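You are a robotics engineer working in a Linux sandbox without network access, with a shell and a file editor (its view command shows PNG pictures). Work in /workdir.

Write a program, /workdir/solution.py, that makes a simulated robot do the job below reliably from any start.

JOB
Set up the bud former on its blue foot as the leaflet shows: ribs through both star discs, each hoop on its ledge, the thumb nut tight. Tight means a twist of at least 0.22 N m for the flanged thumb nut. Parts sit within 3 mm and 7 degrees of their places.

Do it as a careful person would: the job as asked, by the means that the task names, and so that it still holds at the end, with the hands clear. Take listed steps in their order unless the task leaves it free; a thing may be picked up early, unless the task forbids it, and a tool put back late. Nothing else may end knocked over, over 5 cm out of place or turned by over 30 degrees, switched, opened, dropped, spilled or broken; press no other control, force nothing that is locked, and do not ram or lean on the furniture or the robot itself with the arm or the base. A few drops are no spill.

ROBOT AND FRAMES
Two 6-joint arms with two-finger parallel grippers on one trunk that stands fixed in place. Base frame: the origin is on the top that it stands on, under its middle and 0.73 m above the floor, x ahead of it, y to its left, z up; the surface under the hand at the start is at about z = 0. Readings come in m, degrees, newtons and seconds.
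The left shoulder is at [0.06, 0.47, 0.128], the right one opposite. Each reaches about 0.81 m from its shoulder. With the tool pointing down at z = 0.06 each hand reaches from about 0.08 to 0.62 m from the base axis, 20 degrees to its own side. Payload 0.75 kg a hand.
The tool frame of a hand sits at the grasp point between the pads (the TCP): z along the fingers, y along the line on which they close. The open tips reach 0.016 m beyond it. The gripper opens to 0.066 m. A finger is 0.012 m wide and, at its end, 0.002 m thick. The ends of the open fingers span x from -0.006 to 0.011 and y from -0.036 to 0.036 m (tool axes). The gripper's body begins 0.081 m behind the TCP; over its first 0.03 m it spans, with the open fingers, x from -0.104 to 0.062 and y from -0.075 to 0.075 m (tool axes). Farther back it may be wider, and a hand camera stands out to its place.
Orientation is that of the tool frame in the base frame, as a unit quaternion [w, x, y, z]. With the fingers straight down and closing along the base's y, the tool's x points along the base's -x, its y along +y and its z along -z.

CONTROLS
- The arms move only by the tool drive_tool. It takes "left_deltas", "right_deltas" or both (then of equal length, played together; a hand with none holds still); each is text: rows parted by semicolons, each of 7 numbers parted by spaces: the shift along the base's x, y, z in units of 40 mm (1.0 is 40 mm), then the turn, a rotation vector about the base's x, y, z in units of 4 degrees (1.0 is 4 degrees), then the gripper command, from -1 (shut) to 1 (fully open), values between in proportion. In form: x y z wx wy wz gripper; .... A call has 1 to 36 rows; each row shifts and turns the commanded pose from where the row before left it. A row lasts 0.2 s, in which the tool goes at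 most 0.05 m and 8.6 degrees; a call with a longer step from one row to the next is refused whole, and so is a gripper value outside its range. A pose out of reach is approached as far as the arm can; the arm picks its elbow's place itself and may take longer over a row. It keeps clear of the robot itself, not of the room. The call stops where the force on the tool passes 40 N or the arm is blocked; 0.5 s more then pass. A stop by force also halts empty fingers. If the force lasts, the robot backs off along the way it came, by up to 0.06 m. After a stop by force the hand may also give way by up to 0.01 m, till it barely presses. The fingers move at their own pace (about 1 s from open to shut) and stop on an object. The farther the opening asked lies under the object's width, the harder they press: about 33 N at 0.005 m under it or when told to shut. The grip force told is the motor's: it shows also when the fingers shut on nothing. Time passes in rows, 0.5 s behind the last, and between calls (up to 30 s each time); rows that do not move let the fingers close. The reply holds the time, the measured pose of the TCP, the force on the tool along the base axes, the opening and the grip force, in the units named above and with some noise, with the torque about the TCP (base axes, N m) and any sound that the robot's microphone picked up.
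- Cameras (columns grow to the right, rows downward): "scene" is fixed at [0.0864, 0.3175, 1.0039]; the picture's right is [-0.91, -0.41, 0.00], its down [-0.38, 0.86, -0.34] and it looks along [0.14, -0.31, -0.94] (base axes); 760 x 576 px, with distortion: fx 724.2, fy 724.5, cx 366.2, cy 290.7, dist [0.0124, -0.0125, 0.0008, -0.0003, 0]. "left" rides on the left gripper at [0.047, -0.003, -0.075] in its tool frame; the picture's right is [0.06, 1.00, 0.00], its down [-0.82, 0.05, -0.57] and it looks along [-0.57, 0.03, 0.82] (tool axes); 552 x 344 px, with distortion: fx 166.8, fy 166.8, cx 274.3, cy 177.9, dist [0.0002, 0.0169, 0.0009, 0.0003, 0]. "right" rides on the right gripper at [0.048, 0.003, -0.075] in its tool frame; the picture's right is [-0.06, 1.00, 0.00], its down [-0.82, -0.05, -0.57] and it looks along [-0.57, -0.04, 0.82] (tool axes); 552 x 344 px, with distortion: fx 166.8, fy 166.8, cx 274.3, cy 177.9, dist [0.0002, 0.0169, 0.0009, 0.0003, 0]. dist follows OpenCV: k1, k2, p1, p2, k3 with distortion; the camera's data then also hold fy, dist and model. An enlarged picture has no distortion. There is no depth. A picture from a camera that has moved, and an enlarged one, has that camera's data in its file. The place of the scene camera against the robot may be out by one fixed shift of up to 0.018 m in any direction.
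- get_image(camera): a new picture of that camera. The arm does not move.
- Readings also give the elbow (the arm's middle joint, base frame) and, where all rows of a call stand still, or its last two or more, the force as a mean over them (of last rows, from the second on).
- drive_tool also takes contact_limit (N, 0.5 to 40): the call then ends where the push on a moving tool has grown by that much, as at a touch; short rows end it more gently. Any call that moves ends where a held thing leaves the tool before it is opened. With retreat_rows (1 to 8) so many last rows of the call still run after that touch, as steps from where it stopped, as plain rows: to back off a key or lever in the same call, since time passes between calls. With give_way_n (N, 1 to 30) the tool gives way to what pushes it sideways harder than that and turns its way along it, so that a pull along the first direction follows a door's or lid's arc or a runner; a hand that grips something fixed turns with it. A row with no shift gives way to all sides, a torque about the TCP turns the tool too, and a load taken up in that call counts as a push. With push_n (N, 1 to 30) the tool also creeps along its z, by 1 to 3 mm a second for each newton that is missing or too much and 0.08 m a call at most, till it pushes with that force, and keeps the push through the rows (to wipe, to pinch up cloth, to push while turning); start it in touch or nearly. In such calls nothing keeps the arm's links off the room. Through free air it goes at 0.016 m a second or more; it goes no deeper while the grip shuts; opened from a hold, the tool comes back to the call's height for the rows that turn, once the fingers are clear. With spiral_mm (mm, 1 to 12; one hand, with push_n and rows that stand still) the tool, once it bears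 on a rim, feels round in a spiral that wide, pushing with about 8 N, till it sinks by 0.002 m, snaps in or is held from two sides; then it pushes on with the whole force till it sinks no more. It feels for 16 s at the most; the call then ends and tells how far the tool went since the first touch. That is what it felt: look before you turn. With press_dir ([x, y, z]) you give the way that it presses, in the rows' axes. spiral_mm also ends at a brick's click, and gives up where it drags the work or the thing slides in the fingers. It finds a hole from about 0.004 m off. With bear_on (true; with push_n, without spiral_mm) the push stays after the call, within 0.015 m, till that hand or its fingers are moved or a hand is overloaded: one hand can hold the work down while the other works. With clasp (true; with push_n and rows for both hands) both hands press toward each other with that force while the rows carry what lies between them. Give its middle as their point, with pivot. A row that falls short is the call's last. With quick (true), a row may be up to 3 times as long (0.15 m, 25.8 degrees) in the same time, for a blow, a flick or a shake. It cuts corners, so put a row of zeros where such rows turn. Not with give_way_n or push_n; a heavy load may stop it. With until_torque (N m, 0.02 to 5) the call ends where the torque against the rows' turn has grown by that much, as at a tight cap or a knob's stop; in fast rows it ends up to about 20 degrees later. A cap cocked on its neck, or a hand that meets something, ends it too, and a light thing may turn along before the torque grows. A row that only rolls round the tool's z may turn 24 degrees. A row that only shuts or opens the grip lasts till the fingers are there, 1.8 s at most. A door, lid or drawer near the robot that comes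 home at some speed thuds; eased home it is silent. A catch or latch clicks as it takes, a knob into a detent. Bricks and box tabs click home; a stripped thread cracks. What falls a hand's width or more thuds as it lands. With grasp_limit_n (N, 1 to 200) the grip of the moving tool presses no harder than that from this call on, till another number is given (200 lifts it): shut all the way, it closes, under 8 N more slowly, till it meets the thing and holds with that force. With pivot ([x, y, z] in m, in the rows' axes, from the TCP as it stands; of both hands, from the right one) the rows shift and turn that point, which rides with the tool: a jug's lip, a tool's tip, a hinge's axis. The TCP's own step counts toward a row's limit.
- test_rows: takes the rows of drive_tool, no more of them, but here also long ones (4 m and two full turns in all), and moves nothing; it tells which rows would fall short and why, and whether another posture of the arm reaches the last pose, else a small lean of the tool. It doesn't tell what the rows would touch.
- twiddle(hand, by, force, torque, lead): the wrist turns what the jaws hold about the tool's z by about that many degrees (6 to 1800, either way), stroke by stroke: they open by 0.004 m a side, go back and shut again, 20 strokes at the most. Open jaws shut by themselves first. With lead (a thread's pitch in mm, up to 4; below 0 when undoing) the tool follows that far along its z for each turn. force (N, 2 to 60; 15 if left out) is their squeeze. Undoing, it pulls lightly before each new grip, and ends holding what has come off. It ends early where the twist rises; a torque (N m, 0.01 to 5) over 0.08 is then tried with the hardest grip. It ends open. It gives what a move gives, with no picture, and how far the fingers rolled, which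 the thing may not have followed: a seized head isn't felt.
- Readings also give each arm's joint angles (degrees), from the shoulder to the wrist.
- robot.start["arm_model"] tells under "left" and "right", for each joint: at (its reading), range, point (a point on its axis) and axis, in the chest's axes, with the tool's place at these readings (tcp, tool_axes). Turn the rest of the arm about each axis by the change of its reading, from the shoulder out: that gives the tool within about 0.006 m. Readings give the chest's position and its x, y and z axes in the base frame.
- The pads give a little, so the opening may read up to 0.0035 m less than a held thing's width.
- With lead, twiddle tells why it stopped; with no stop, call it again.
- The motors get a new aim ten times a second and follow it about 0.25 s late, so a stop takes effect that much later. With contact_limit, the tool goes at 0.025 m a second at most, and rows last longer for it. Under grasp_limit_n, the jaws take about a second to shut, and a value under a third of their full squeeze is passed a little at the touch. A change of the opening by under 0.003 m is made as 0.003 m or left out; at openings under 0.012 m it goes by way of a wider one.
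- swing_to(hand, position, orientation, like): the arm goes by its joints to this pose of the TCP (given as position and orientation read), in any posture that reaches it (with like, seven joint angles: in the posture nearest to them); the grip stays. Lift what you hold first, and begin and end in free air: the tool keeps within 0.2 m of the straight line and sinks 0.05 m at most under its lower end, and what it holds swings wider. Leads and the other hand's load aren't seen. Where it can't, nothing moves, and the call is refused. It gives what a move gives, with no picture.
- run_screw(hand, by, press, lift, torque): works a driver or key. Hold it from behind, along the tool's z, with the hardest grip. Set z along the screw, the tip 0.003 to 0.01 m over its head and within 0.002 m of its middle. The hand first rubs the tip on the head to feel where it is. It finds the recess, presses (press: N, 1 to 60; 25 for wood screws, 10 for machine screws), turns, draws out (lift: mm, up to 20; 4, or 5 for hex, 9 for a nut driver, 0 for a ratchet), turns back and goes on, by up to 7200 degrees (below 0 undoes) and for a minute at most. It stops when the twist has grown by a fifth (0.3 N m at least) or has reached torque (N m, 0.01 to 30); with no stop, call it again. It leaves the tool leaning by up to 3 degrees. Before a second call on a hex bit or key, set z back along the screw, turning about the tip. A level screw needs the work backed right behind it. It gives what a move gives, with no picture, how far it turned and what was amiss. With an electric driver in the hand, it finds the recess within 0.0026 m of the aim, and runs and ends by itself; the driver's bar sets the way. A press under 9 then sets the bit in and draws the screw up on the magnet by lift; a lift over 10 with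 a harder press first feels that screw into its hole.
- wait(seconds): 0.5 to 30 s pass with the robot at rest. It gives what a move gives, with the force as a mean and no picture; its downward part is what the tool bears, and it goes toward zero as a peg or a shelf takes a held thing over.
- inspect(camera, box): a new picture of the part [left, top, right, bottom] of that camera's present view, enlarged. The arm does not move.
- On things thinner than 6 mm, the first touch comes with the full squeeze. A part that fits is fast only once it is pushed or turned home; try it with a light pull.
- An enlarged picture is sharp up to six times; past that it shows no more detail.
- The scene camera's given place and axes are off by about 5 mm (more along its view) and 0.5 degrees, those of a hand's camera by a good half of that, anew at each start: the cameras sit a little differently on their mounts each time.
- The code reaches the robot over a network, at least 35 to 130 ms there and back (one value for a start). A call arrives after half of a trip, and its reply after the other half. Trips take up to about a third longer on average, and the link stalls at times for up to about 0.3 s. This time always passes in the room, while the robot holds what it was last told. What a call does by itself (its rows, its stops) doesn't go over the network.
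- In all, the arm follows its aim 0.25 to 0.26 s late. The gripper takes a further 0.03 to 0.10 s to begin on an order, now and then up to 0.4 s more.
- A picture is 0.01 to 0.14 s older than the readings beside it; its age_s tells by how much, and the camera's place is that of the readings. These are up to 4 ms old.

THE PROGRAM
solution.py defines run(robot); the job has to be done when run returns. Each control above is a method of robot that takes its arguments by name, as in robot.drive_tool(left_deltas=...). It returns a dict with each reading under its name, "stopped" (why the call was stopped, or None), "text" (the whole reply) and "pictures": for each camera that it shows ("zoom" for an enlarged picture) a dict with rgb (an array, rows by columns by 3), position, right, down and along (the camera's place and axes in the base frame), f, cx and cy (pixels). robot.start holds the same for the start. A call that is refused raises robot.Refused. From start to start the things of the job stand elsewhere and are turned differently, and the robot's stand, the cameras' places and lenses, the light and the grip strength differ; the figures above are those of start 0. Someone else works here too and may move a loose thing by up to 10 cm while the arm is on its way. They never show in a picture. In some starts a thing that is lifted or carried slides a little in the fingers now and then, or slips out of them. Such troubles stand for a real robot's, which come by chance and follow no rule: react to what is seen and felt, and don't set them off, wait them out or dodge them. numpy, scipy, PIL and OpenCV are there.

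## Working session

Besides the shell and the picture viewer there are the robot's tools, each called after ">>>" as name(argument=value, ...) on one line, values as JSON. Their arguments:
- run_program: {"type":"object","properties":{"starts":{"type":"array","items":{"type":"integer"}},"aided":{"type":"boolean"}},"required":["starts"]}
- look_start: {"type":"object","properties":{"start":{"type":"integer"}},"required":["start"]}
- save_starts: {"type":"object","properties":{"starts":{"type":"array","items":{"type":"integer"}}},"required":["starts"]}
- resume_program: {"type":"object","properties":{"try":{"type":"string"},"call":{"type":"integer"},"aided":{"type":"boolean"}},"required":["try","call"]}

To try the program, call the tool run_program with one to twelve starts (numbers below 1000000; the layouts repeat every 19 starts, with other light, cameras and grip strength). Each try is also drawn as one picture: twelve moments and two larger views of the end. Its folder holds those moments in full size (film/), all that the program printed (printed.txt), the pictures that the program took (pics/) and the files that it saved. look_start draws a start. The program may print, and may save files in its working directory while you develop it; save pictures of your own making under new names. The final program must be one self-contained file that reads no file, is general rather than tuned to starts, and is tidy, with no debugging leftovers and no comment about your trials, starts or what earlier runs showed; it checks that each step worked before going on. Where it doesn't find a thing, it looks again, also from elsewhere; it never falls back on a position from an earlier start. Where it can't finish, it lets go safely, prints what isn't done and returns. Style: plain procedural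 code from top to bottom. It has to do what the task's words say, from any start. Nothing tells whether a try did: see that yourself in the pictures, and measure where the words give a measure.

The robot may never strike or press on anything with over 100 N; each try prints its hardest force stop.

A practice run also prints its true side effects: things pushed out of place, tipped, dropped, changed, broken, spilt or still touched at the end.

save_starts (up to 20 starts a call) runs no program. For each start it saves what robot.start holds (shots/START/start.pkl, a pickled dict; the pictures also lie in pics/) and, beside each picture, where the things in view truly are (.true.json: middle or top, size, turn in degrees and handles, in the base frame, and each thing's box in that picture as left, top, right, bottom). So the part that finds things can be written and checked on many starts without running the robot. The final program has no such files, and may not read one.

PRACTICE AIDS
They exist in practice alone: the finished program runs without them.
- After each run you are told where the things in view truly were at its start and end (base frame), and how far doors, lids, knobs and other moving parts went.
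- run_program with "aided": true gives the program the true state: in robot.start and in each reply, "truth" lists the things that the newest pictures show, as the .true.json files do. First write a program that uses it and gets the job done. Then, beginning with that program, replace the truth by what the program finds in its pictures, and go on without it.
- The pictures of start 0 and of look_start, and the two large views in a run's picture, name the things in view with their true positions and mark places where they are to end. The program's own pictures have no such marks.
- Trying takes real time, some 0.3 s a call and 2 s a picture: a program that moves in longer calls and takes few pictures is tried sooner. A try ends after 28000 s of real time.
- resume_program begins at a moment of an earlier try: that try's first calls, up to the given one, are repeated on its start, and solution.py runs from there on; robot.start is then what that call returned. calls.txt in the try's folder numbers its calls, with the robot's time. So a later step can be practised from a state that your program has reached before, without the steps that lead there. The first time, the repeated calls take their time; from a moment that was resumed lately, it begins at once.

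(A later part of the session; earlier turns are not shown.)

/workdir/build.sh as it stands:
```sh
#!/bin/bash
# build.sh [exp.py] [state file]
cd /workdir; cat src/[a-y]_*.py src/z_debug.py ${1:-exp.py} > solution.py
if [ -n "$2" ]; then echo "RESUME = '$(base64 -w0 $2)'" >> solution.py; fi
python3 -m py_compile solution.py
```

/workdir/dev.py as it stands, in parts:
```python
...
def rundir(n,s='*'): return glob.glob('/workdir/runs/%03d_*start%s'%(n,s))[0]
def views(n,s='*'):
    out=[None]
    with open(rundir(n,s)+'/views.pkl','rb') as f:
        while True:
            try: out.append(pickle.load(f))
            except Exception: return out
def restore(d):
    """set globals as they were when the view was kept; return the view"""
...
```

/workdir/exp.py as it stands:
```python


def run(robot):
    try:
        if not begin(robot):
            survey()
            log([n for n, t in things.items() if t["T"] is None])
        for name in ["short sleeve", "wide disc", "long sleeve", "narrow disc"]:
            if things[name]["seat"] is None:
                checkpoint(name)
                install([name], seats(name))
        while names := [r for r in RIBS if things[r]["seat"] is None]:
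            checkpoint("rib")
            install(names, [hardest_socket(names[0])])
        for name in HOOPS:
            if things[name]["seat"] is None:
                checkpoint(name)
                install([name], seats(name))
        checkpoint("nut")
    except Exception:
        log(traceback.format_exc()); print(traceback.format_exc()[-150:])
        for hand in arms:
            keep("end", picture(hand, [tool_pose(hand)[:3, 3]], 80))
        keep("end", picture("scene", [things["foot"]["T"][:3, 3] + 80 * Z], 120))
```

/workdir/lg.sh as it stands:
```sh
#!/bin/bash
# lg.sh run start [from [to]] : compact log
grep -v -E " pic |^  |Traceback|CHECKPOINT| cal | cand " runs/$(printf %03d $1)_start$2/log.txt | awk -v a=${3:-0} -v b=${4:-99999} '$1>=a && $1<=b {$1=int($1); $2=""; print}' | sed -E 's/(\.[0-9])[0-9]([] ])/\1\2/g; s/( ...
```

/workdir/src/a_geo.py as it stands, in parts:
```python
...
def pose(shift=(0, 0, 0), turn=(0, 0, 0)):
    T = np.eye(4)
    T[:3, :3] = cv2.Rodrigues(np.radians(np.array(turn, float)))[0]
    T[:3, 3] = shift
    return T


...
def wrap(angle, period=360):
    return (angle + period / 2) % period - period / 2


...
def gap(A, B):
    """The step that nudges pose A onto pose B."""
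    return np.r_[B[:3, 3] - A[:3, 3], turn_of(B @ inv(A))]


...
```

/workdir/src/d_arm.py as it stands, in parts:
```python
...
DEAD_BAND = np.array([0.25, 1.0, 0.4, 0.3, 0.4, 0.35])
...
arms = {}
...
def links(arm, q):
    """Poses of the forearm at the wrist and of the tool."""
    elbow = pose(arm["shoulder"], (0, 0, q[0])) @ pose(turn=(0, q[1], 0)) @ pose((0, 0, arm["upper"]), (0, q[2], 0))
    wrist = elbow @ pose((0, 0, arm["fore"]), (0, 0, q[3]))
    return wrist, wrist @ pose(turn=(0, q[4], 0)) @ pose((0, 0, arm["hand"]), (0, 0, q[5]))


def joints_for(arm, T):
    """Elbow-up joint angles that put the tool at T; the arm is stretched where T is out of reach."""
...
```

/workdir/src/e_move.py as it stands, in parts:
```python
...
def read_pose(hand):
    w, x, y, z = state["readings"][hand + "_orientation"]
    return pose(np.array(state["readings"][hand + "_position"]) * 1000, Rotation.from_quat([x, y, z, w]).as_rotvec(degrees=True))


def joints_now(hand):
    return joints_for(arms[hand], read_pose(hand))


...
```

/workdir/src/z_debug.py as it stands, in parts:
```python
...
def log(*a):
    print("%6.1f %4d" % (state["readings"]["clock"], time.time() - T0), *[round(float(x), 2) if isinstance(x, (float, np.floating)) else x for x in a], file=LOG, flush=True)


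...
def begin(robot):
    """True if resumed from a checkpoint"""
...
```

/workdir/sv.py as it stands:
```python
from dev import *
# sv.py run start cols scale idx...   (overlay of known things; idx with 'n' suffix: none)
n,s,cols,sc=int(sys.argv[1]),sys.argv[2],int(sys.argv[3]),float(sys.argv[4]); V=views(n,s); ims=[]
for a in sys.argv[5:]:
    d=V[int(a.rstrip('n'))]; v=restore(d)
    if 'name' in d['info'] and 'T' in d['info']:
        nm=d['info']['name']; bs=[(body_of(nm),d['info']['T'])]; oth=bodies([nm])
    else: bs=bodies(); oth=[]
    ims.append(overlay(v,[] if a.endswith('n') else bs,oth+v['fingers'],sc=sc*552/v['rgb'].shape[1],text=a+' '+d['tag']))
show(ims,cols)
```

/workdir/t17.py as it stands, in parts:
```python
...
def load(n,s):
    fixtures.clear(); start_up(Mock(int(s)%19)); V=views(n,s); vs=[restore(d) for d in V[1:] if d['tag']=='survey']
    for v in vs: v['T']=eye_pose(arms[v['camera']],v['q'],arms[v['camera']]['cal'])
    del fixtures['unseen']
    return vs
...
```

View /workdir/v/a.png

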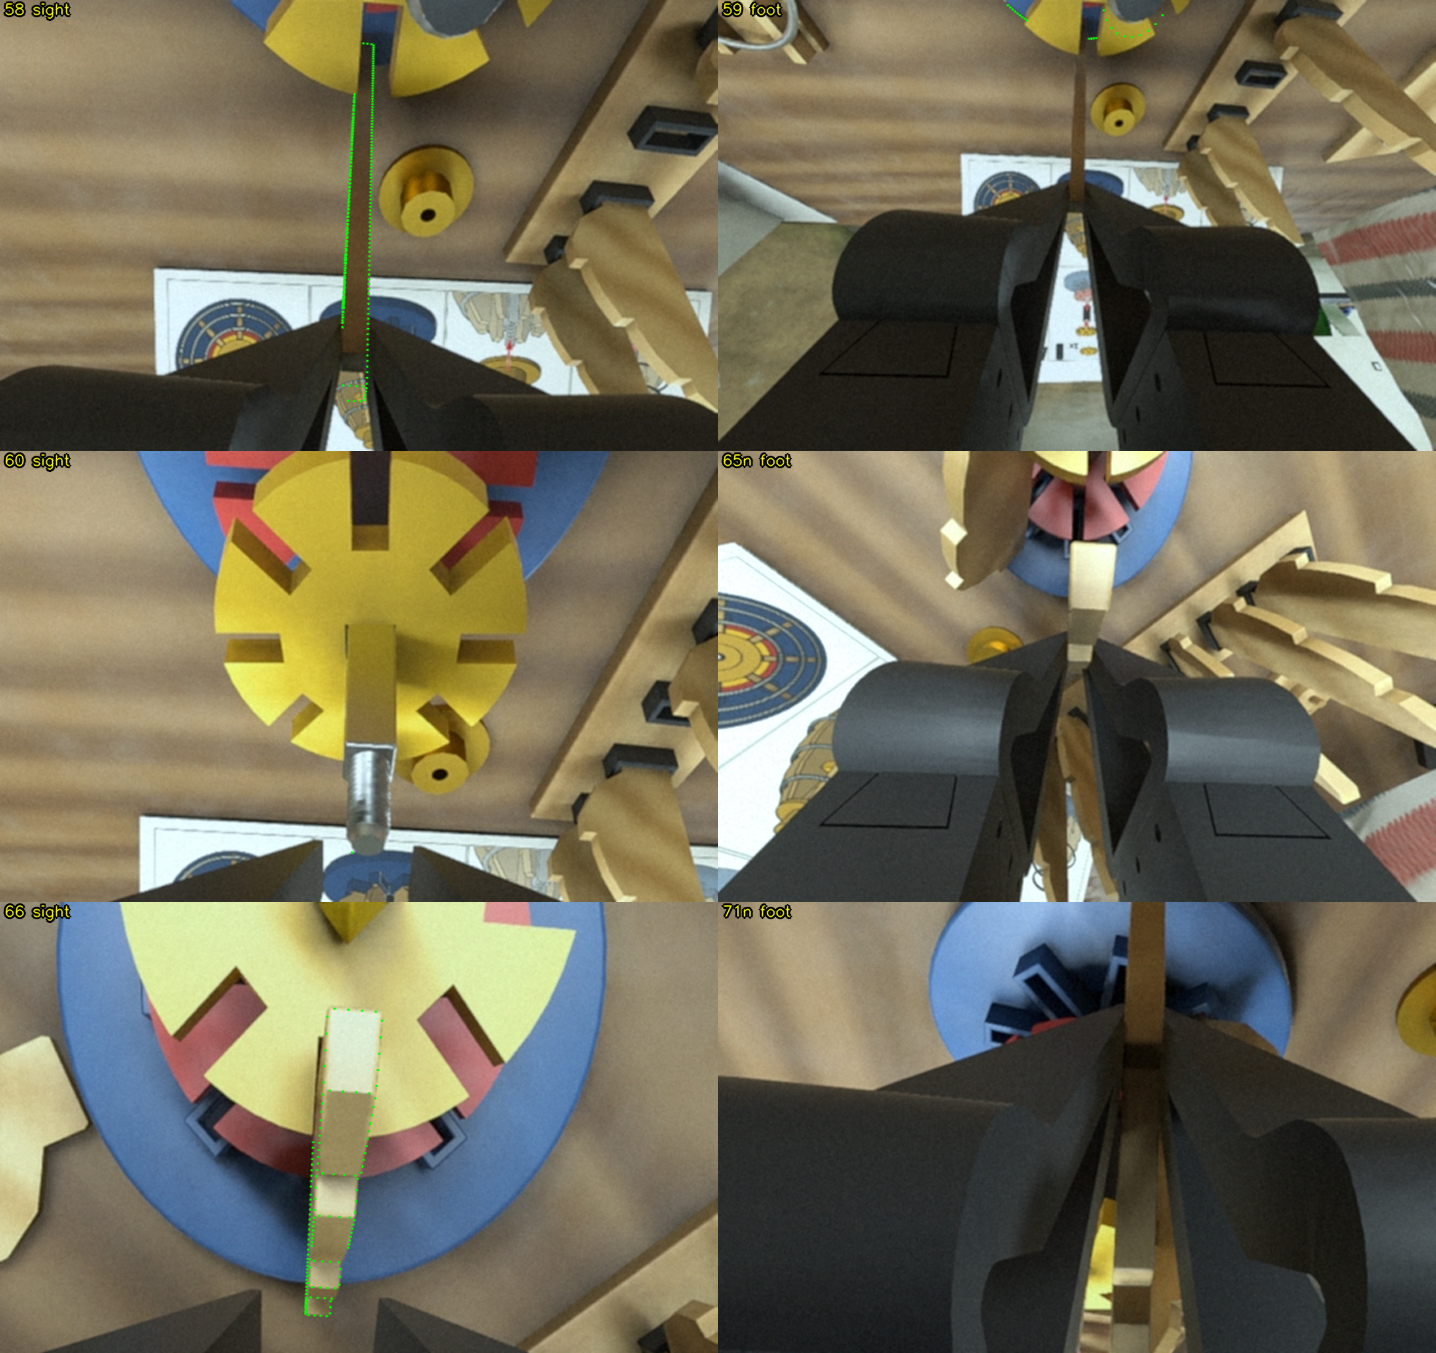

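```bash
cd /workdir && cat > t22.py <<'E'
from dev import *
import matplotlib
E
python3 t22.py 2>&1 | tail -1
cat > t22.py <<'E'
from dev import *
def moves(n,s):
    out=[]
    with open(rundir(n,s)+'/moves.pkl','rb') as f:
        while True:
            try: out.append(pickle.load(f))
            except Exception: return out
if __name__=='__main__':
    M=moves(int(sys.argv[1]),sys.argv[2]); a,b=float(sys.argv[3]),float(sys.argv[4])
    np.set_printoptions(precision=1,suppress=True,linewidth=220)
    for m in M:
        if a<=m['clock']<=b:
            print('%4d'%m['clock'],m['hand'][0],int(m['free']),'q',m['after'].round().astype(int),'mv',m['after']-m['before'],'cmd-q',m['true']-m['after'],'bias',m['true']-m['path'][-1])
E
python3 t22.py 15 0 380 540
```

```text
ModuleNotFoundError: No module named 'matplotlib'
 383 l 0 q [-39  -3 129 -25  73 130] mv [-0.2 -5.3 -3.1  1.7  7.3 -4.3] cmd-q [-0.2  0.   0.7 -0.3 -2.3  0.8] bias [-0.3 -0.2  0.5 -0.1 -2.1  0.4]
 391 l 1 q [-58  37  47 -13  72  31] mv [-19.4  40.  -81.7  11.2  -0.3 -99.3] cmd-q [-0.2 -0.6 -0.5  0.8 -0.3 -0.2] bias [-0.6  1.  -1.3  2.   0.5 -0.7]
 394 l 1 q [-58  37  50 -15  70  33] mv [ 0.5 -0.5  2.8 -1.4 -2.3  1.8] cmd-q [-0.3 -1.3 -0.4  1.  -0.2 -0.4] bias [-0.4  0.  -0.8  1.3 -0.  -0.4]
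 396 l 0 q [-57  37  47 -15  73  32] mv [ 0.1 -0.2 -3.   0.1  2.5 -1. ] cmd-q [-0.3 -1.7  0.6  0.8 -1.   0. ] bias [-0.3 -0.7 -0.7  1.1 -0.1 -0.4]
 398 l 1 q [-57  37  49 -15  70  33] mv [ 0.  -0.3  2.2 -0.  -2.1  0.8] cmd-q [-0.4 -1.7  0.5  0.7 -0.7 -0.2] bias [-0.3 -0.8 -0.6  1.1 -0.1 -0.4]
 400 l 0 q [-58  36  47 -15  72  32] mv [-0.1 -0.3 -1.9 -0.3  1.9 -0.4] cmd-q [-0.3 -1.7  1.   0.9 -1.2 -0.3] bias [-0.3 -1.3 -0.   0.9 -0.4 -0.3]
 402 l 1 q [-58  36  50 -15  70  33] mv [ 0.  -0.3  2.6 -0.1 -2.1  0.6] cmd-q [-0.3 -1.6  0.5  0.8 -0.8 -0.3] bias [-0.3 -1.3  0.   0.9 -0.5 -0.3]
 404 l 0 q [-57  36  52 -15  68  34] mv [ 0.1 -0.4  2.2 -0.3 -2.1  0.5] cmd-q [-0.3 -1.6  0.6  1.  -0.7 -0.3] bias [-0.3 -1.5  0.4  0.9 -0.7 -0.4]
 406 l 0 q [-58  35  54 -16  66  34] mv [-0.1 -0.1  2.1 -0.1 -1.8  0.6] cmd-q [-0.3 -1.6 -0.   0.9 -0.3 -0.5] bias [-0.3 -1.6  0.4  0.8 -0.7 -0.4]
 408 l 0 q [-57  36  55 -16  66  35] mv [ 0.   0.1  1.2 -0.3 -0.8  0.5] cmd-q [-0.3 -1.7  0.8  0.9 -1.4 -0.3] bias [-0.3 -1.6  0.5  0.8 -0.8 -0.4]
 410 l 0 q [-58  35  57 -16  63  35] mv [-0.  -0.1  1.9 -0.1 -2.   0.3] cmd-q [-0.3 -1.6  0.4  0.8 -0.8 -0.2] bias [-0.3 -1.7  0.6  0.8 -0.8 -0.4]
 412 l 0 q [-57  35  60 -17  60  36] mv [ 0.  -0.1  3.1 -0.6 -3.3  1.3] cmd-q [-0.3 -1.4  0.2  0.9 -0.4 -0.5] bias [-0.3 -1.7  0.7  0.8 -0.9 -0.4]
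 415 l 0 q [-57  35  63 -17  57  38] mv [ 0.1  0.   2.8 -0.7 -3.1  1.3] cmd-q [-0.4 -1.   0.2  0.9 -0.5 -0.6] bias [-0.3 -1.8  0.8  0.8 -0.9 -0.4]
 417 l 0 q [-57  35  66 -18  54  39] mv [-0.   0.1  2.9 -1.1 -3.6  1.4] cmd-q [-0.4 -0.5 -0.1  1.3  0.1 -0.8] bias [-0.3 -1.9  0.9  0.8 -1.  -0.5]
 421 l 0 q [-57  36  68 -19  51  40] mv [ 0.   0.4  2.4 -1.  -3.   1.2] cmd-q [-0.4 -0.1 -0.2  1.5  0.2 -0.7] bias [-0.3 -1.9  1.   0.8 -1.  -0.5]
 427 l 0 q [-56  30  70 -19  55  40] mv [ 1.8 -6.   1.6  0.6  4.7 -0.4] cmd-q [-0.5 -1.3  0.2  0.6 -0.9 -0.2] bias [-0.3 -1.7  0.6  0.9 -0.8 -0.6]
 440 l 1 q [-37  23  92  26  65 -89] mv [  18.2   -6.8   22.    45.5   10.1 -129.6] cmd-q [ 0.2 -0.3 -0.4 -0.4 -0.1  0.1] bias [-0.6 -0.5 -1.7  0.8  3.6  0.4]
 445 l 1 q [-35  26  95  26  57 -91] mv [ 2.1  3.   2.8  0.5 -7.2 -1.1] cmd-q [ 0.1 -0.1 -0.4 -0.5 -0.4  0.3] bias [-0.1 -0.5 -0.8  0.1  1.4  0.2]
 446 l 0 q [-36  25  95  26  58 -90] mv [-0.6 -0.6 -0.3 -0.9  0.3  0.6] cmd-q [ 0.3 -0.2 -0.3 -0.3 -0.3  0. ] bias [ 0.  -0.3 -0.5 -0.2  0.3  0.2]
 448 l 1 q [-35  26  96  26  56 -91] mv [ 0.7  0.9  0.7  0.7 -1.5 -0.9] cmd-q [ 0.1 -0.2 -0.5 -0.7 -0.2  0.7] bias [ 0.  -0.3 -0.5 -0.3  0.3  0.3]
 451 l 1 q [-34  28  96  27  53 -91] mv [ 0.8  2.   0.9  0.5 -3.  -0.1] cmd-q [ 0.1 -0.2 -0.6 -0.7 -0.3  0.6] bias [ 0.  -0.2 -0.5 -0.5  0.   0.6]
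 456 l 0 q [-34  25  94  25  58 -88] mv [-0.1 -3.1 -2.4 -1.7  4.8  2.8] cmd-q [ 0.2 -0.2 -0.6 -0.5  0.   0.4] bias [ 0.1 -0.1 -0.6 -0.6 -0.1  0.5]
 464 l 1 q [-62  38  50  -1  75   4] mv [-27.3  12.7 -44.3 -26.3  16.9  92. ] cmd-q [-0.5 -1.  -0.3  0.9 -0.3 -0.3] bias [ 0.4  1.3 -2.7 -1.   1.8  0.5]
 467 l 1 q [-62  36  53   0  71   3] mv [-0.8 -1.5  3.7  1.4 -3.6 -0.7] cmd-q [-0.2 -1.3  0.2  0.6 -0.3 -0.2] bias [-0.1 -0.1 -1.2  0.2  0.5  0.1]
 469 l 0 q [-62  36  52   0  73   3] mv [-0.  -0.2 -1.1  0.2  1.5 -0.1] cmd-q [-0.3 -1.7  0.4  0.6 -0.5 -0.3] bias [-0.2 -0.8 -0.4  0.4  0.1 -0.1]
 470 l 1 q [-62  35  54   0  71   3] mv [-0.  -0.5  2.2  0.2 -1.8 -0. ] cmd-q [-0.2 -1.3  0.1  0.4 -0.4 -0.3] bias [-0.2 -0.8 -0.4  0.4  0.  -0.1]
 472 l 0 q [-62  35  52   0  73   3] mv [-0.  -0.  -2.2 -0.1  2.   0. ] cmd-q [-0.3 -1.4  0.7  0.5 -0.9 -0.4] bias [-0.2 -1.1 -0.2  0.4 -0.2 -0.2]
 474 l 1 q [-62  35  55   0  71   3] mv [ 0.  -0.1  2.4 -0.1 -2.4  0. ] cmd-q [-0.3 -1.4  0.1  0.6 -0.3 -0.4] bias [-0.2 -1.1 -0.1  0.4 -0.2 -0.2]
 476 l 0 q [-62  35  53   0  73   3] mv [ 0.  -0.1 -2.   0.   2.   0.1] cmd-q [-0.3 -1.4  0.3  0.7 -0.5 -0.6] bias [-0.3 -1.3 -0.1  0.5 -0.2 -0.3]
 478 l 1 q [-62  35  55   0  71   3] mv [ 0.  -0.2  2.3 -0.1 -1.9 -0. ] cmd-q [-0.3 -1.4 -0.1  0.8 -0.4 -0.5] bias [-0.3 -1.3 -0.   0.5 -0.2 -0.3]
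 480 l 0 q [-62  35  56   0  69   3] mv [-0.  -0.   1.   0.3 -1.4 -0. ] cmd-q [-0.3 -1.4  0.7  0.6 -0.8 -0.6] bias [-0.3 -1.4  0.   0.7 -0.4 -0.5]
 482 l 0 q [-62  35  57   0  68   3] mv [ 0.   0.   1.4 -0.1 -0.9  0. ] cmd-q [-0.3 -1.4  0.1  0.7 -0.6 -0.6] bias [-0.3 -1.4  0.   0.7 -0.4 -0.5]
 483 l 0 q [-62  35  59   0  66   3] mv [-0.  -0.   1.9 -0.1 -2.   0. ] cmd-q [-0.3 -1.3 -0.4  0.8 -0.2 -0.6] bias [-0.3 -1.4  0.1  0.7 -0.4 -0.5]
 485 l 0 q [-63  35  60   0  65   3] mv [-0.1  0.   1.3  0.1 -1.4 -0.1] cmd-q [-0.3 -1.2 -0.   0.7 -0.6 -0.5] bias [-0.3 -1.5  0.2  0.7 -0.4 -0.5]
 487 l 0 q [-62  35  61   0  64   3] mv [ 0.   0.1  1.  -0.2 -1.3  0.2] cmd-q [-0.3 -1.2 -0.4  0.9 -0.  -0.7] bias [-0.3 -1.5  0.2  0.7 -0.4 -0.5]
 489 l 0 q [-62  35  64   0  60   3] mv [ 0.  -0.1  2.8 -0.1 -3.3  0.1] cmd-q [-0.3 -0.6 -0.4  1.   0.  -0.7] bias [-0.3 -1.6  0.4  0.7 -0.5 -0.6]
 496 l 0 q [-62  31  62   0  67   4] mv [ 0.2 -4.1 -2.3 -0.3  6.3  0.1] cmd-q [-0.4 -1.5  0.8  1.  -0.9 -0.7] bias [-0.3 -1.4 -0.1  0.7 -0.3 -0.5]
 504 l 1 q [-32  24  74 -28  70  66] mv [ 30.5  -6.8  11.6 -27.5   3.9  62.3] cmd-q [-0.5 -1.6  1.   0.6 -1.7 -0.1] bias [ 0.4 -1.3 -0.3 -1.2  0.3  0.2]
 508 l 1 q [-34  25  76 -26  65  65] mv [-2.5  1.2  2.2  1.2 -5.3 -0.6] cmd-q [-0.5 -1.   0.8  0.4 -1.7  0.1] bias [-0.2 -1.5  0.6 -0.1 -1.   0.1]
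 509 l 0 q [-34  25  75 -26  66  65] mv [ 0.2  0.1 -0.5  0.3  0.9 -0. ] cmd-q [-0.5 -1.5  1.   0.6 -1.7 -0. ] bias [-0.4 -1.2  0.7  0.2 -1.4  0.1]
 511 l 1 q [-34  25  76 -26  65  66] mv [-0.5  0.1  1.  -0.  -1.5  0.4] cmd-q [-0.5 -0.9  0.5  0.5 -1.5 -0.4] bias [-0.4 -1.2  0.8  0.2 -1.4  0.1]
 514 l 1 q [-36  27  77 -27  62  66] mv [-1.1  1.8  0.5 -0.3 -2.2  0.3] cmd-q [-0.3 -1.   0.7  0.4 -1.7 -0.1] bias [-0.5 -1.1  0.7  0.4 -1.5 -0.2]
 516 l 0 q [-35  27  77 -26  63  66] mv [ 1.  -0.6 -0.1  0.2  1.   0. ] cmd-q [-0.6 -1.1  0.5  0.4 -1.5 -0.3] bias [-0.4 -1.   0.7  0.4 -1.6 -0.2]
 518 l 1 q [-35  27  77 -27  62  66] mv [-0.8  0.7 -0.1 -0.2 -0.9 -0.2] cmd-q [-0.4 -1.   0.9  0.4 -1.9  0.1] bias [-0.4 -1.   0.7  0.4 -1.6 -0.2]
 522 l 0 q [-35  27  72 -25  67  63] mv [ 0.1 -0.6 -4.6  1.3  4.8 -3. ] cmd-q [-0.5 -1.6  0.9  0.4 -1.5  0. ] bias [-0.4 -1.   0.8  0.5 -1.7 -0. ]
 532 l 1 q [-67  61  17  31  92 -66] mv [ -31.8   34.3  -55.2   56.    24.5 -128.9] cmd-q [ 0.  -1.1  1.1 -0.3 -0.8 -0.2] bias [-0.4  3.4 -7.   1.1  4.7  2. ]
 536 l 1 q [-68  55  30  31  85 -70] mv [-1.4 -5.9 12.5  0.9 -6.2 -4.6] cmd-q [-0.2 -1.2 -0.7 -0.4  0.6  0. ] bias [-0.1  0.5 -1.7  0.2  1.2  0.6]
 538 l 0 q [-68  55  27  31  86 -69] mv [ 0.6  0.1 -2.5 -0.9  0.7  1. ] cmd-q [-0.1 -1.  -0.1 -0.1  0.  -0.1] bias [-0.2 -0.5 -1.3 -0.1  0.9  0.3]
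 540 l 1 q [-69  54  29  31  86 -71] mv [-0.9 -0.8  2.1  0.6 -0.5 -1.3] cmd-q [-0.  -1.6  0.3 -0.5 -0.  -0.1] bias [-0.2 -0.5 -1.2 -0.1  0.9  0.3]
```

```bash
cd /workdir && cat > t23.py <<'E'
from t22 import *
np.set_printoptions(precision=2,suppress=True,linewidth=220)
def wts(q):
    lean, fore, roll, pitch = np.radians([q[1], q[1] + q[2], q[3], q[4]])
    w3=-np.sin(fore) * np.sin(roll) * np.sin(pitch); w4=np.sin(fore) * np.cos(roll) * np.cos(pitch) + np.cos(fore) * np.sin(pitch)
    return np.sin(lean), np.sin(fore), w3, w4
for s in '0128':
  M=moves(15,s); V=views(15,s); restore(V[1])
  for hand in arms:
    arm=arms[hand]; D=[]
    for m in M:
        if m['hand']!=hand or not m['free']: continue
        d=np.diff(m['path'],axis=0); lead=DEAD_BAND*np.clip(d[-1]/0.06,-1,1)
        n=min(len(d),6); ok=(np.abs(m['after']-m['before'])>0.8)&(np.abs(d[-1])>0.06)&(np.abs(np.sign(d[-n:]).sum(0))==n)
        D.append((links(arm,m['true'])[1],lead,np.sign(d[-1]),ok,m['after'],d[-1]))
    if len(D)<12: continue
    def res(x,full=False):
        R=[];
        for T,lead,sg,ok,q,dl in D:
            qc=joints_for(arm,pose(x[:3])@T@pose(turn=x[3:6])); a,b,c,e=wts(q)
            g=np.array([0,a*x[12]+b*x[13],b*x[14],c*x[15],e*x[16],0])
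            fr=x[6:12]+np.array([0,(a+0.6*b)*x[17],b*x[18],0,0,0])
            r=wrap(qc+lead-q)-sg*fr-g
            R.append(np.where(ok,r,np.nan))
        R=np.array(R)
        return R if full else np.r_[R[~np.isnan(R)],x[:3]/50,x[12:]/3]
    x=least_squares(res,np.zeros(19),loss='soft_l1',f_scale=0.3).x
    R=res(x,True)
    print(s,hand,len(D),'off',x[:6],'fr',x[6:12],'sag',x[12:17],'frload',x[17:],'\n     rms',np.sqrt(np.nanmean(R**2,0)))
E
python3 t23.py
```

```text
0 left 68 off [ 0.4  -0.47  5.47  0.53 -0.67 -0.08] fr [0.18 0.57 0.05 0.2  0.5  0.33] sag [-1.1  -0.41 -0.87 -0.59  0.22] frload [0.58 0.7 ] 
     rms [0.22 0.7  0.82 0.29 0.62 2.9 ]
0 right 23 off [-0.95 -0.82  8.13 -1.05 -0.86  0.11] fr [0.2  0.67 0.26 0.28 0.24 0.26] sag [-0.86 -0.83 -0.38 -0.4  -0.14] frload [0.42 0.06] 
     rms [0.12 0.12 0.21 0.11 0.19 0.15]
1 left 37 off [-0.94  0.25  6.67  0.47 -1.03  0.01] fr [0.24 0.77 0.46 0.19 0.19 0.21] sag [-0.75 -0.92 -0.45 -0.34 -0.38] frload [ 0.34 -0.14] 
     rms [0.12 0.15 0.33 0.17 0.28 0.27]
1 right 25 off [-0.59 -0.66 11.76 -1.4  -0.68 -0.15] fr [0.22 0.62 0.28 0.27 0.37 0.23] sag [-1.03 -0.8  -0.5  -0.53 -0.1 ] frload [0.54 0.36] 
     rms [0.09 0.22 0.24 0.28 0.12 0.18]
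2 left 52 off [-0.37 -0.01  8.68  0.64 -1.02 -0.1 ] fr [0.17 0.67 0.27 0.26 0.38 0.27] sag [-0.94 -0.69 -0.46 -0.42 -0.18] frload [0.33 0.11] 
     rms [0.14 0.21 0.2  0.14 0.2  0.17]
2 right 15 off [-0.93 -0.88 10.63 -1.04 -0.85  0.02] fr [0.19 0.33 0.47 0.11 0.24 0.29] sag [-0.64 -1.08 -0.36 -0.8  -0.25] frload [0.75 0.02] 
     rms [0.09 0.11 0.19 0.14 0.12 0.16]
8 left 17 off [-0.04  0.04  6.86  0.56 -0.81  0.11] fr [0.16 0.36 0.55 0.2  0.21 0.19] sag [-0.68 -0.81 -0.49 -0.1   0.  ] frload [ 0.72 -0.1 ] 
     rms [0.14 0.1  0.19 0.14 0.17 0.13]
8 right 15 off [-0.71 -0.67 10.55 -1.08 -0.8  -0.09] fr [0.22 0.77 0.32 0.43 0.25 0.26] sag [-0.87 -0.79 -0.41 -0.03 -0.12] frload [0.27 0.08] 
     rms [0.07 0.08 0.1  0.15 0.12 0.17]
```

```bash
cd /workdir && ./lg.sh 15 2 0 9999 | grep -A48 "PLAN rib" | cut -c1-110 | head -42; echo; ./lg.sh 15 1 0 9999 | tail -9;  echo; ./lg.sh 15 8 0 9999 | tail -4; for s in 1 2 8; do grep " pic " runs/015_start$s/log.txt | tail -7 | cut -c1-60; done
```

```text
468 PLAN rib 8 left 4.4 6 lean 30.0 drop 0 0.0
476 see rib 8 0.9 [0.6 0.0 -0.9 -0.0 -0.2 0.0]
480 land [-0.2 -1.0 -1.9] [-0.3 0.3 -0.1]
480 see rib 8 0.8 [-0.3 -0.1 -0.5 0.1 0.0 0.5]
483 land [0.7 -0.4 -0.8] [-0.1 0.2 -0.0]
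484 shut 5.3 25.4 [0.3 -1.0 -0.3 0.1 -0.2 0.0]
487 hold 0.9 [-0.9 1.7 1.2 -0.9 0.3 -0.9] 5.3
498 hold 0.9 [2.2 -0.6 3.9 0.3 0.6 0.3] 5.3
498 foot 0.7 [-0.6 0.0 1.5 -0.0 -0.1 -0.4]
501 land [4.5 0.3 4.4] [1.2 0.0 0.0]
505 land [0.8 1.1 1.6] [0.6 -0.0 0.1]
508 land [0.0 -0.9 0.8] [0. -0.0 -0.2]
508 feed 26.3 [-26.3 0.9 0.7 -0. 0.0 0.2] [5.5 -16.3 3.8]
510 feed 19.2 [-19.2 -1.6 -1.0 -0.2 -0.0 -0.2] [1.9 -3. 0.3]
512 feed 15.1 [-15.1 -0.8 -0.5 -0.2 0.5 -0.2] [2.4 -2.7 -1.6]
514 feed 5.3 [-5.3 1.2 0.6 -0.2 -0.2 -0.1] [4.9 -11.2 1.2]
515 feed 1.1 [-1.1 -0.7 1.4 -0.3 0.3 -0.2] [3.4 -3.3 -2.8]
515 feed 16.0 [-1.1 -0.7 -16.0 -0.3 0.3 -0.2] [3.4 -3.3 -2.8]
517 feed 8.3 [-1.0 0.1 -8.3 0.1 0.0 -0.1] [7. -17.6 4.5]
519 feed 4.8 [-1.9 0.0 -4.8 0.0 0.6 -0.1] [2.2 -3. -0.2]
521 feed 4.7 [-2.1 1.1 -4.7 0.4 0.6 -0.0] [-0.9 1. 1.1]
521 sway 1.2
526 feed 4.8 [-1.6 0.3 -4.8 0.3 0.4 0.0] [5. -13.3 6.6]
526 sway 2.0
532 feed 4.6 [-1.6 0.7 -4.6 0.4 0.4 -0.0] [3. -7.2 4.1]
532 sway 2.8
537 feed 4.3 [-1.6 0.7 -4.3 0.4 0.4 -0.0] [5.6 -18.1 10.]
537 sway 3.6
542 feed 4.2 [-2.0 1.3 -4.2 0.6 0.5 0.1] [5.2 -16.1 8.9]
542 sway 4.4
548 feed 4.1 [-1.4 0.6 -4.1 0.8 0.5 0.0] [-0.7 2.3 -1.2]
548 sway 5.2
553 feed 3.7 [-1.8 0.7 -3.7 0.6 0.6 0.1] [1.7 -5.1 1.8]

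402 hold 0.9 [0.2 0.0 -0.5 -0.1 0.2 -0.1] 22.7
408 SET long sleeve 0.9 [-0.3 0.3 1.1 -0.2 -0. 1.]
408 PLAN narrow disc left 0.5 58.0 lean 20.0 drop 0 180.0
417 see narrow disc 0.9 [-1.2 -0.7 -1.0 0.1 0.0 -0.1]
421 land [1.0 3.1 -4.4] [1.0 0.2 -0.0]
425 land [-0.7 1.5 -0.5] [0.4 0.0 -0.0]
425 see narrow disc 0.9 [-0.1 -0.2 -0.1 0. 0.0 -0.0]
427 land [1.1 -0.4 -0.7] [-0.0 -0.3 0.1]
429 shut 40.3 21.7 [1.8 0.2 -0.5 -0.1 0.2 -0.4]

154 PLAN short sleeve left 2.1 24 lean 60.0 drop 8 0.0
196 see short sleeve 0.5 [-6.0 5.9 -8.7 -0.3 0.6 0.1]
200 land [-1.5 0.6 -0.8] [0.6 -0.6 -0.2]
200 see short sleeve 0.3 [0.1 -0.6 -1.7 -0.0 0.2 0.1]
 402.4  646 pic 46 sight 0.91 long sleeve
 408.0  654 pic 47 sight 0.95 long sleeve
 417.5  664 pic 48 sight 0.98 narrow disc
 425.1  672 pic 49 sight 0.99 narrow disc
 429.8  676 pic 50 end 
 429.8  677 pic 51 end 
 429.8  678 pic 52 end 
 480.9  728 pic 56 sight 0.89 rib 8
 487.8  737 pic 57 sight 0.94 rib 8
 498.1  757 pic 58 sight 0.93 rib 8
 498.1  759 pic 59 foot 0.77 foot
 553.7  882 pic 60 end 
 553.7  883 pic 61 end 
 553.7  884 pic 62 end 
 144.9  169 pic 25 survey 
 149.2  174 pic 26 survey 
 196.3  385 pic 27 sight 0.5 short sleeve
 200.2  390 pic 28 sight 0.37 short sleeve
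 200.2  391 pic 29 end 
 200.2  392 pic 30 end 
 200.2  393 pic 31 end 
```

```bash
cd /workdir && python3 t22.py 15 0 655 690; tail -12 runs/015_start2/printed.txt | cut -c1-1500
```

```text
 656 l 0 q [ -62   40   57   12  100 -151] mv [ 0.1 -0.9 -4.6 -0.   5.3  1.5] cmd-q [ 0.  -1.5  0.6 -0.6 -1.3 -0.4] bias [ 0.1 -1.2  0.3 -0.7 -1.4  0.2]
 670 l 1 q [-53  28  78 -11  61  30] mv [  8.5 -12.5  21.2 -22.8 -39.5 180.5] cmd-q [-0.8  1.7 -3.1 -0.4  1.1  9.6] bias [-0.7  1.4 -3.9  1.9  4.3 -2. ]
 674 l 1 q [-54  28  75 -11  60  35] mv [-0.9  0.5 -2.3 -0.2 -1.   4.9] cmd-q [-1.   3.  -3.1  0.   1.6  9. ] bias [-0.7  1.7 -3.6  0.6  2.5  5. ]
 676 l 0 q [-54  28  78 -12  59  38] mv [ 0.4  0.1  2.4 -0.6 -1.1  3.2] cmd-q [-1.   2.3 -3.2  0.1  1.7  9.2] bias [-1.   2.4 -3.2  0.3  1.9  7.3]
 678 l 1 q [-55  29  76 -11  59  37] mv [-0.7  0.6 -2.   0.6  0.8 -1.3] cmd-q [-0.9  3.1 -3.4 -0.2  1.5  9.6] bias [-0.9  2.5 -3.4  0.3  2.   7.3]
 680 l 0 q [-54  28  78 -12  58  39] mv [ 0.8 -0.7  1.9 -0.9 -1.1  2.4] cmd-q [-1.   2.8 -3.2  0.2  1.7  9.4] bias [-1.   2.8 -3.3  0.1  1.6  8.6]
 681 l 1 q [-55  30  76 -12  59  38] mv [-0.7  1.2 -2.   0.4  0.8 -0.8] cmd-q [-0.9  3.  -3.3  0.   1.4  9.3] bias [-0.9  2.9 -3.4  0.   1.7  8.7]
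 683 l 0 q [-55  31  74 -11  59  37] mv [-0.5  1.1 -1.3  1.   0.1 -0.9] cmd-q [-0.9  3.2 -3.9 -0.7  1.7  9.8] bias [-0.9  3.  -3.5  0.   1.6  9.1]
 685 l 0 q [-55  31  73 -11  60  38] mv [-0.1  0.7 -1.2 -0.4  0.7  0.1] cmd-q [-1.2  3.2 -3.8 -0.2  1.3  9.2] bias [-0.9  3.  -3.5  0.   1.7  9.1]
 687 l 0 q [-55  32  72 -10  60  37] mv [-0.3  0.8 -1.2  0.6  0.1 -1. ] cmd-q [-1.1  3.  -3.6 -0.7  1.5  9.8] bias [-0.8  3.  -3.6  0.   1.7  9.1]
 689 l 0 q [-56  32  71 -11  60  37] mv [-0.2  0.4 -0.8 -0.3  0.3  0.2] cmd-q [-1.3  3.3 -3.9 -0.2  1.6  9.1] bias [-0.8  3.  -3.7  0.   1.8  9.1]
^
  File "solution.py", line 1150, in feed
    raise Trouble(f"the {arms[hand]['load']} does not go in")
<run_path>.Trouble: the rib 8 does not go in
```

```bash
cd /workdir && awk '{print substr($0,1,200)}' runs/015_start0/calls.txt | sed -n '268,282p'; cat > t24.py <<'E'
from t22 import *
M=moves(15,'0'); V=views(15,'0'); restore(V[1])
m=[m for m in M if 669<m['clock']<672][0]
np.set_printoptions(precision=0)
print(len(m['path'])); print(m['path'][::3])
E
python3 t24.py;  python3 sv.py 15 1 3 0.9 49 50n 52n; cp v/a.png v/b.png; python3 sv.py 15 8 3 0.9 27 28 31
```

```text
268 656.0 s drive_tool
269 656.1 s inspect
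270 665.5 s drive_tool
271 670.9 s drive_tool
272 671.0 s inspect
273 671.4 s inspect
274 674.5 s drive_tool
275 676.5 s drive_tool
276 678.5 s drive_tool
277 680.1 s drive_tool
278 681.9 s drive_tool
279 683.8 s drive_tool
280 685.6 s drive_tool
281 687.4 s drive_tool
282 689.2 s drive_tool
58
[[ -62.   40.   57.   12.  100. -151.]
 [ -62.   40.   53.   12.  104. -150.]
 [ -62.   40.   48.   12.  109. -149.]
 [ -61.   36.   46.   13.  114. -147.]
 [ -59.   33.   45.   12.  116. -134.]
 [ -57.   33.   43.    9.  115. -113.]
 [ -54.   32.   40.    6.  114.  -92.]
 [ -52.   32.   38.    4.  113.  -71.]
 [ -50.   31.   36.    1.  112.  -50.]
 [ -47.   31.   33.   -2.  111.  -29.]
 [ -45.   30.   31.   -4.  109.   -9.]
 [ -43.   30.   28.   -7.  108.   12.]
 [ -41.   30.   26.  -10.  108.   32.]
 [ -46.   31.   26.  -16.  113.   44.]
 [ -50.   33.   26.  -22.  118.   57.]
 [ -52.   30.   38.  -17.  103.   47.]
 [ -53.   27.   53.  -11.   84.   35.]
 [ -53.   28.   66.  -12.   70.   38.]
 [ -53.   28.   75.  -13.   61.   41.]
 [ -53.   28.   78.  -13.   58.   42.]]
```

View /workdir/v/b.png

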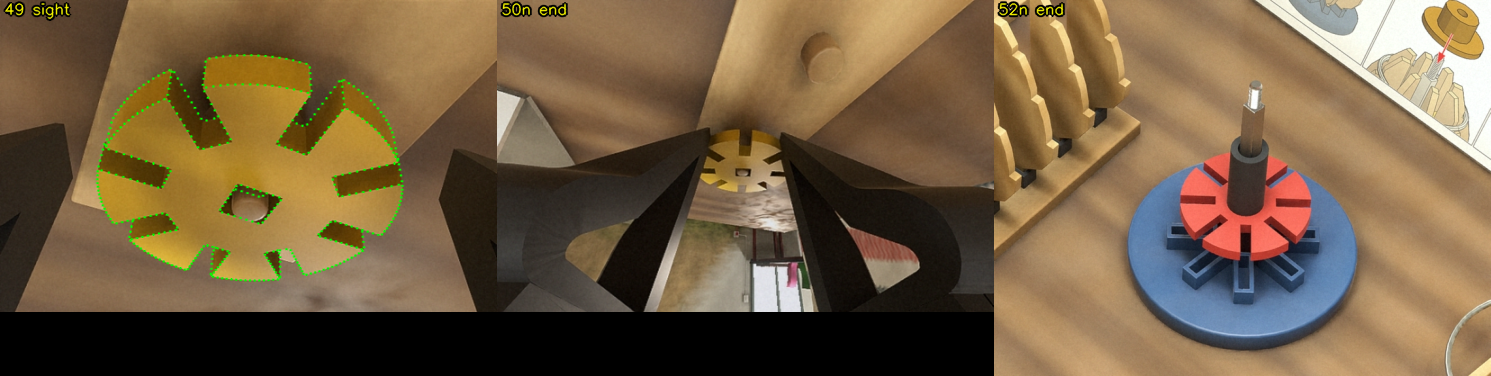

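View /workdir/v/a.png

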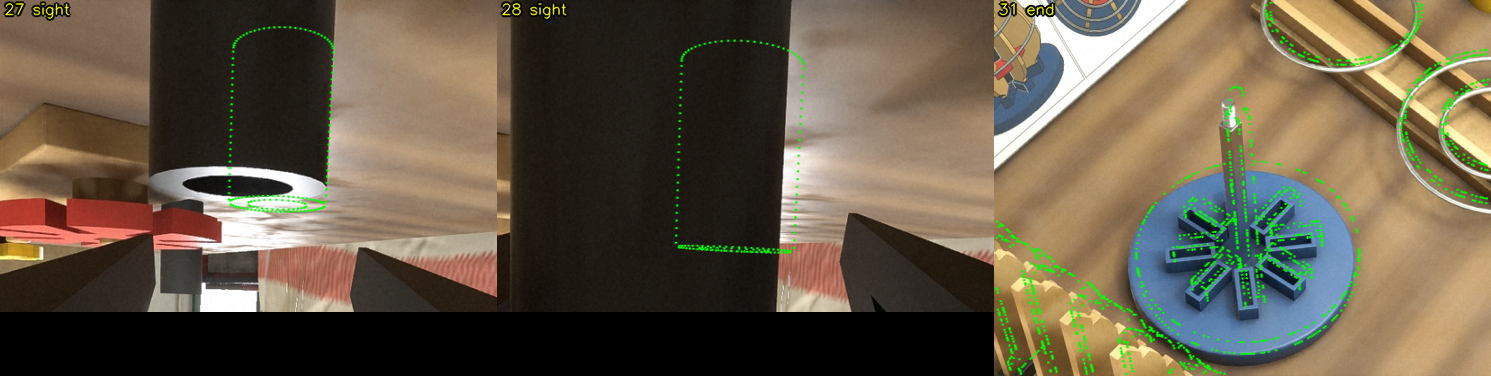

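```bash
cd /workdir && python3 - <<'E'
from t22 import *
M=moves(15,'0'); m=[m for m in M if 669<m['clock']<672][0]
open('exp_t.py','w').write('''
PATH=np.array(%s)
def rows_of(arm,A,path):
    rows=[]
    for q in path:
        T=links(arm,q)[1]; s=gap(A,T); A=T
        rows.append("%%.5f %%.5f %%.5f %%.5f %%.5f %%.5f 1" %% (*s[:3]/40,*s[3:]/4))
    return "; ".join(rows)
def run(robot):
    begin(robot); arm=arms["left"]; A=read_pose("left"); q0=joints_now("left")
    log(robot.start["arm_model"]["left"]["range"], robot.start["arm_model"]["left"]["at"], q0)
    log(robot.test_rows(left_deltas=rows_of(arm,A,[(q0+PATH[0])/2,*PATH[::2]]))["text"])
    for pitch in (100,108,115,122):
        base=np.array([-50,10,60,0,pitch,0.])
        for sg in (1,-1):
            log(pitch,sg,robot.test_rows(left_deltas=rows_of(arm,A,[base+(0,0,0,0,0,sg*t) for t in range(0,171,15)]))["text"][:420])
''' % m['path'].round(2).tolist())
E
./build.sh exp_t.py
```

```text
(no output)
```

>>> run_program(starts=[0])

```text
start 0: the program ran to its end; ended at 2 s after 9 calls; force stops 0; side effects: none; picture: runs/016_start0/film.png
truly, at the start (base frame, m): plywood rib middle [0.228, 0.115, 0.082], turned -93.0 degrees; plywood rib middle [0.264, 0.113, 0.082], turned -93.0 degrees; plywood rib middle [0.3, 0.112, 0.082], turned -93.0 degrees; plywood rib middle [0.336, 0.11, 0.082], turned -93.0 degrees; plywood rib middle [0.372, 0.108, 0.082], turned -93.0 degrees; plywood rib middle [0.408, 0.107, 0.082], turned -93.0 degrees; plywood rib middle [0.444, 0.105, 0.082], turned -93.0 degrees; plywood rib middle [0.48, 0.103, 0.082], turned -93.0 degrees; short sleeve middle [0.127, 0.013, 0.018], turned 45.0 degrees; wide star disc middle [0.259, 0.253, 0.028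], turned -162.0 degrees; long sleeve middle [0.144, 0.294, 0.026], turned -108.0 degrees; narrow star disc middle [0.454, 0.316, 0.028], turned -162.0 degrees; large former hoop middle [0.192, -0.232, 0.03], turned 176.0 degrees; middle former hoop middle [0.35, -0.244, 0.03], turned 176.0 degrees; small former hoop middle [0.192, -0.232, 0.03], turned 176.0 degrees; flanged thumb nut middle [0.458, 0.016, 0.01], turned 96.0 degrees
truly, at the end (base frame, m): plywood rib middle [0.228, 0.115, 0.082], turned -93.0 degrees; plywood rib middle [0.264, 0.113, 0.082], turned -93.0 degrees; plywood rib middle [0.3, 0.112, 0.082], turned -93.0 degrees; plywood rib middle [0.336, 0.11, 0.082], turned -93.0 degrees; plywood rib middle [0.372, 0.108, 0.082], turned -93.0 degrees; plywood rib middle [0.408, 0.107, 0.082], turned -93.0 degrees; plywood rib middle [0.444, 0.105, 0.082], turned -93.0 degrees; plywood rib middle [0.48, 0.103, 0.082], turned -93.0 degrees; short sleeve middle [0.127, 0.013, 0.018], turned 45.0 degrees; wide star disc middle [0.259, 0.253, 0.028], turned -162.0 degrees; long sleeve middle [0.144, 0.294, 0.026], turned -108.0 degrees; narrow star disc middle [0.454, 0.316, 0.028], turned -162.0 degrees; large former hoop middle [0.192, -0.232, 0.03], turned 176.0 degrees; middle former hoop middle [0.35, -0.244, 0.03], turned 176.0 degrees; small former hoop middle [0.192, -0.232, 0.03], turned 176.0 degrees; flanged thumb nut middle [0.458, 0.016, 0.01], turned 96.0 degrees
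```

```bash
cd /workdir && cut -c1-900 runs/016_start0/log.txt
```

```text
   0.0    0 leaflet [521.58  36.94   4.9 ] 0.83
   0.0    0 [[-175.0, 175.0], [-104.0, 70.0], [0.0, 0.0], [2.0, 178.0], [-175.0, 175.0], [-105.0, 126.0], [-175.0, 175.0]] [38.31, -1.54, 0.0, 85.05, -0.01, 96.99, 38.26] [-38.37   9.76  73.71   0.06  97.   -38.37]
   0.0    1 every row is in reach
   0.0    1 100 1 every row is in reach
   0.0    2 100 -1 every row is in reach
   0.0    2 108 1 every row is in reach
   0.0    2 108 -1 every row is in reach
   0.0    3 115 1 every row is in reach
   0.0    3 115 -1 every row is in reach
   0.0    3 122 1 every row is in reach
   0.0    3 122 -1 every row is in reach
```

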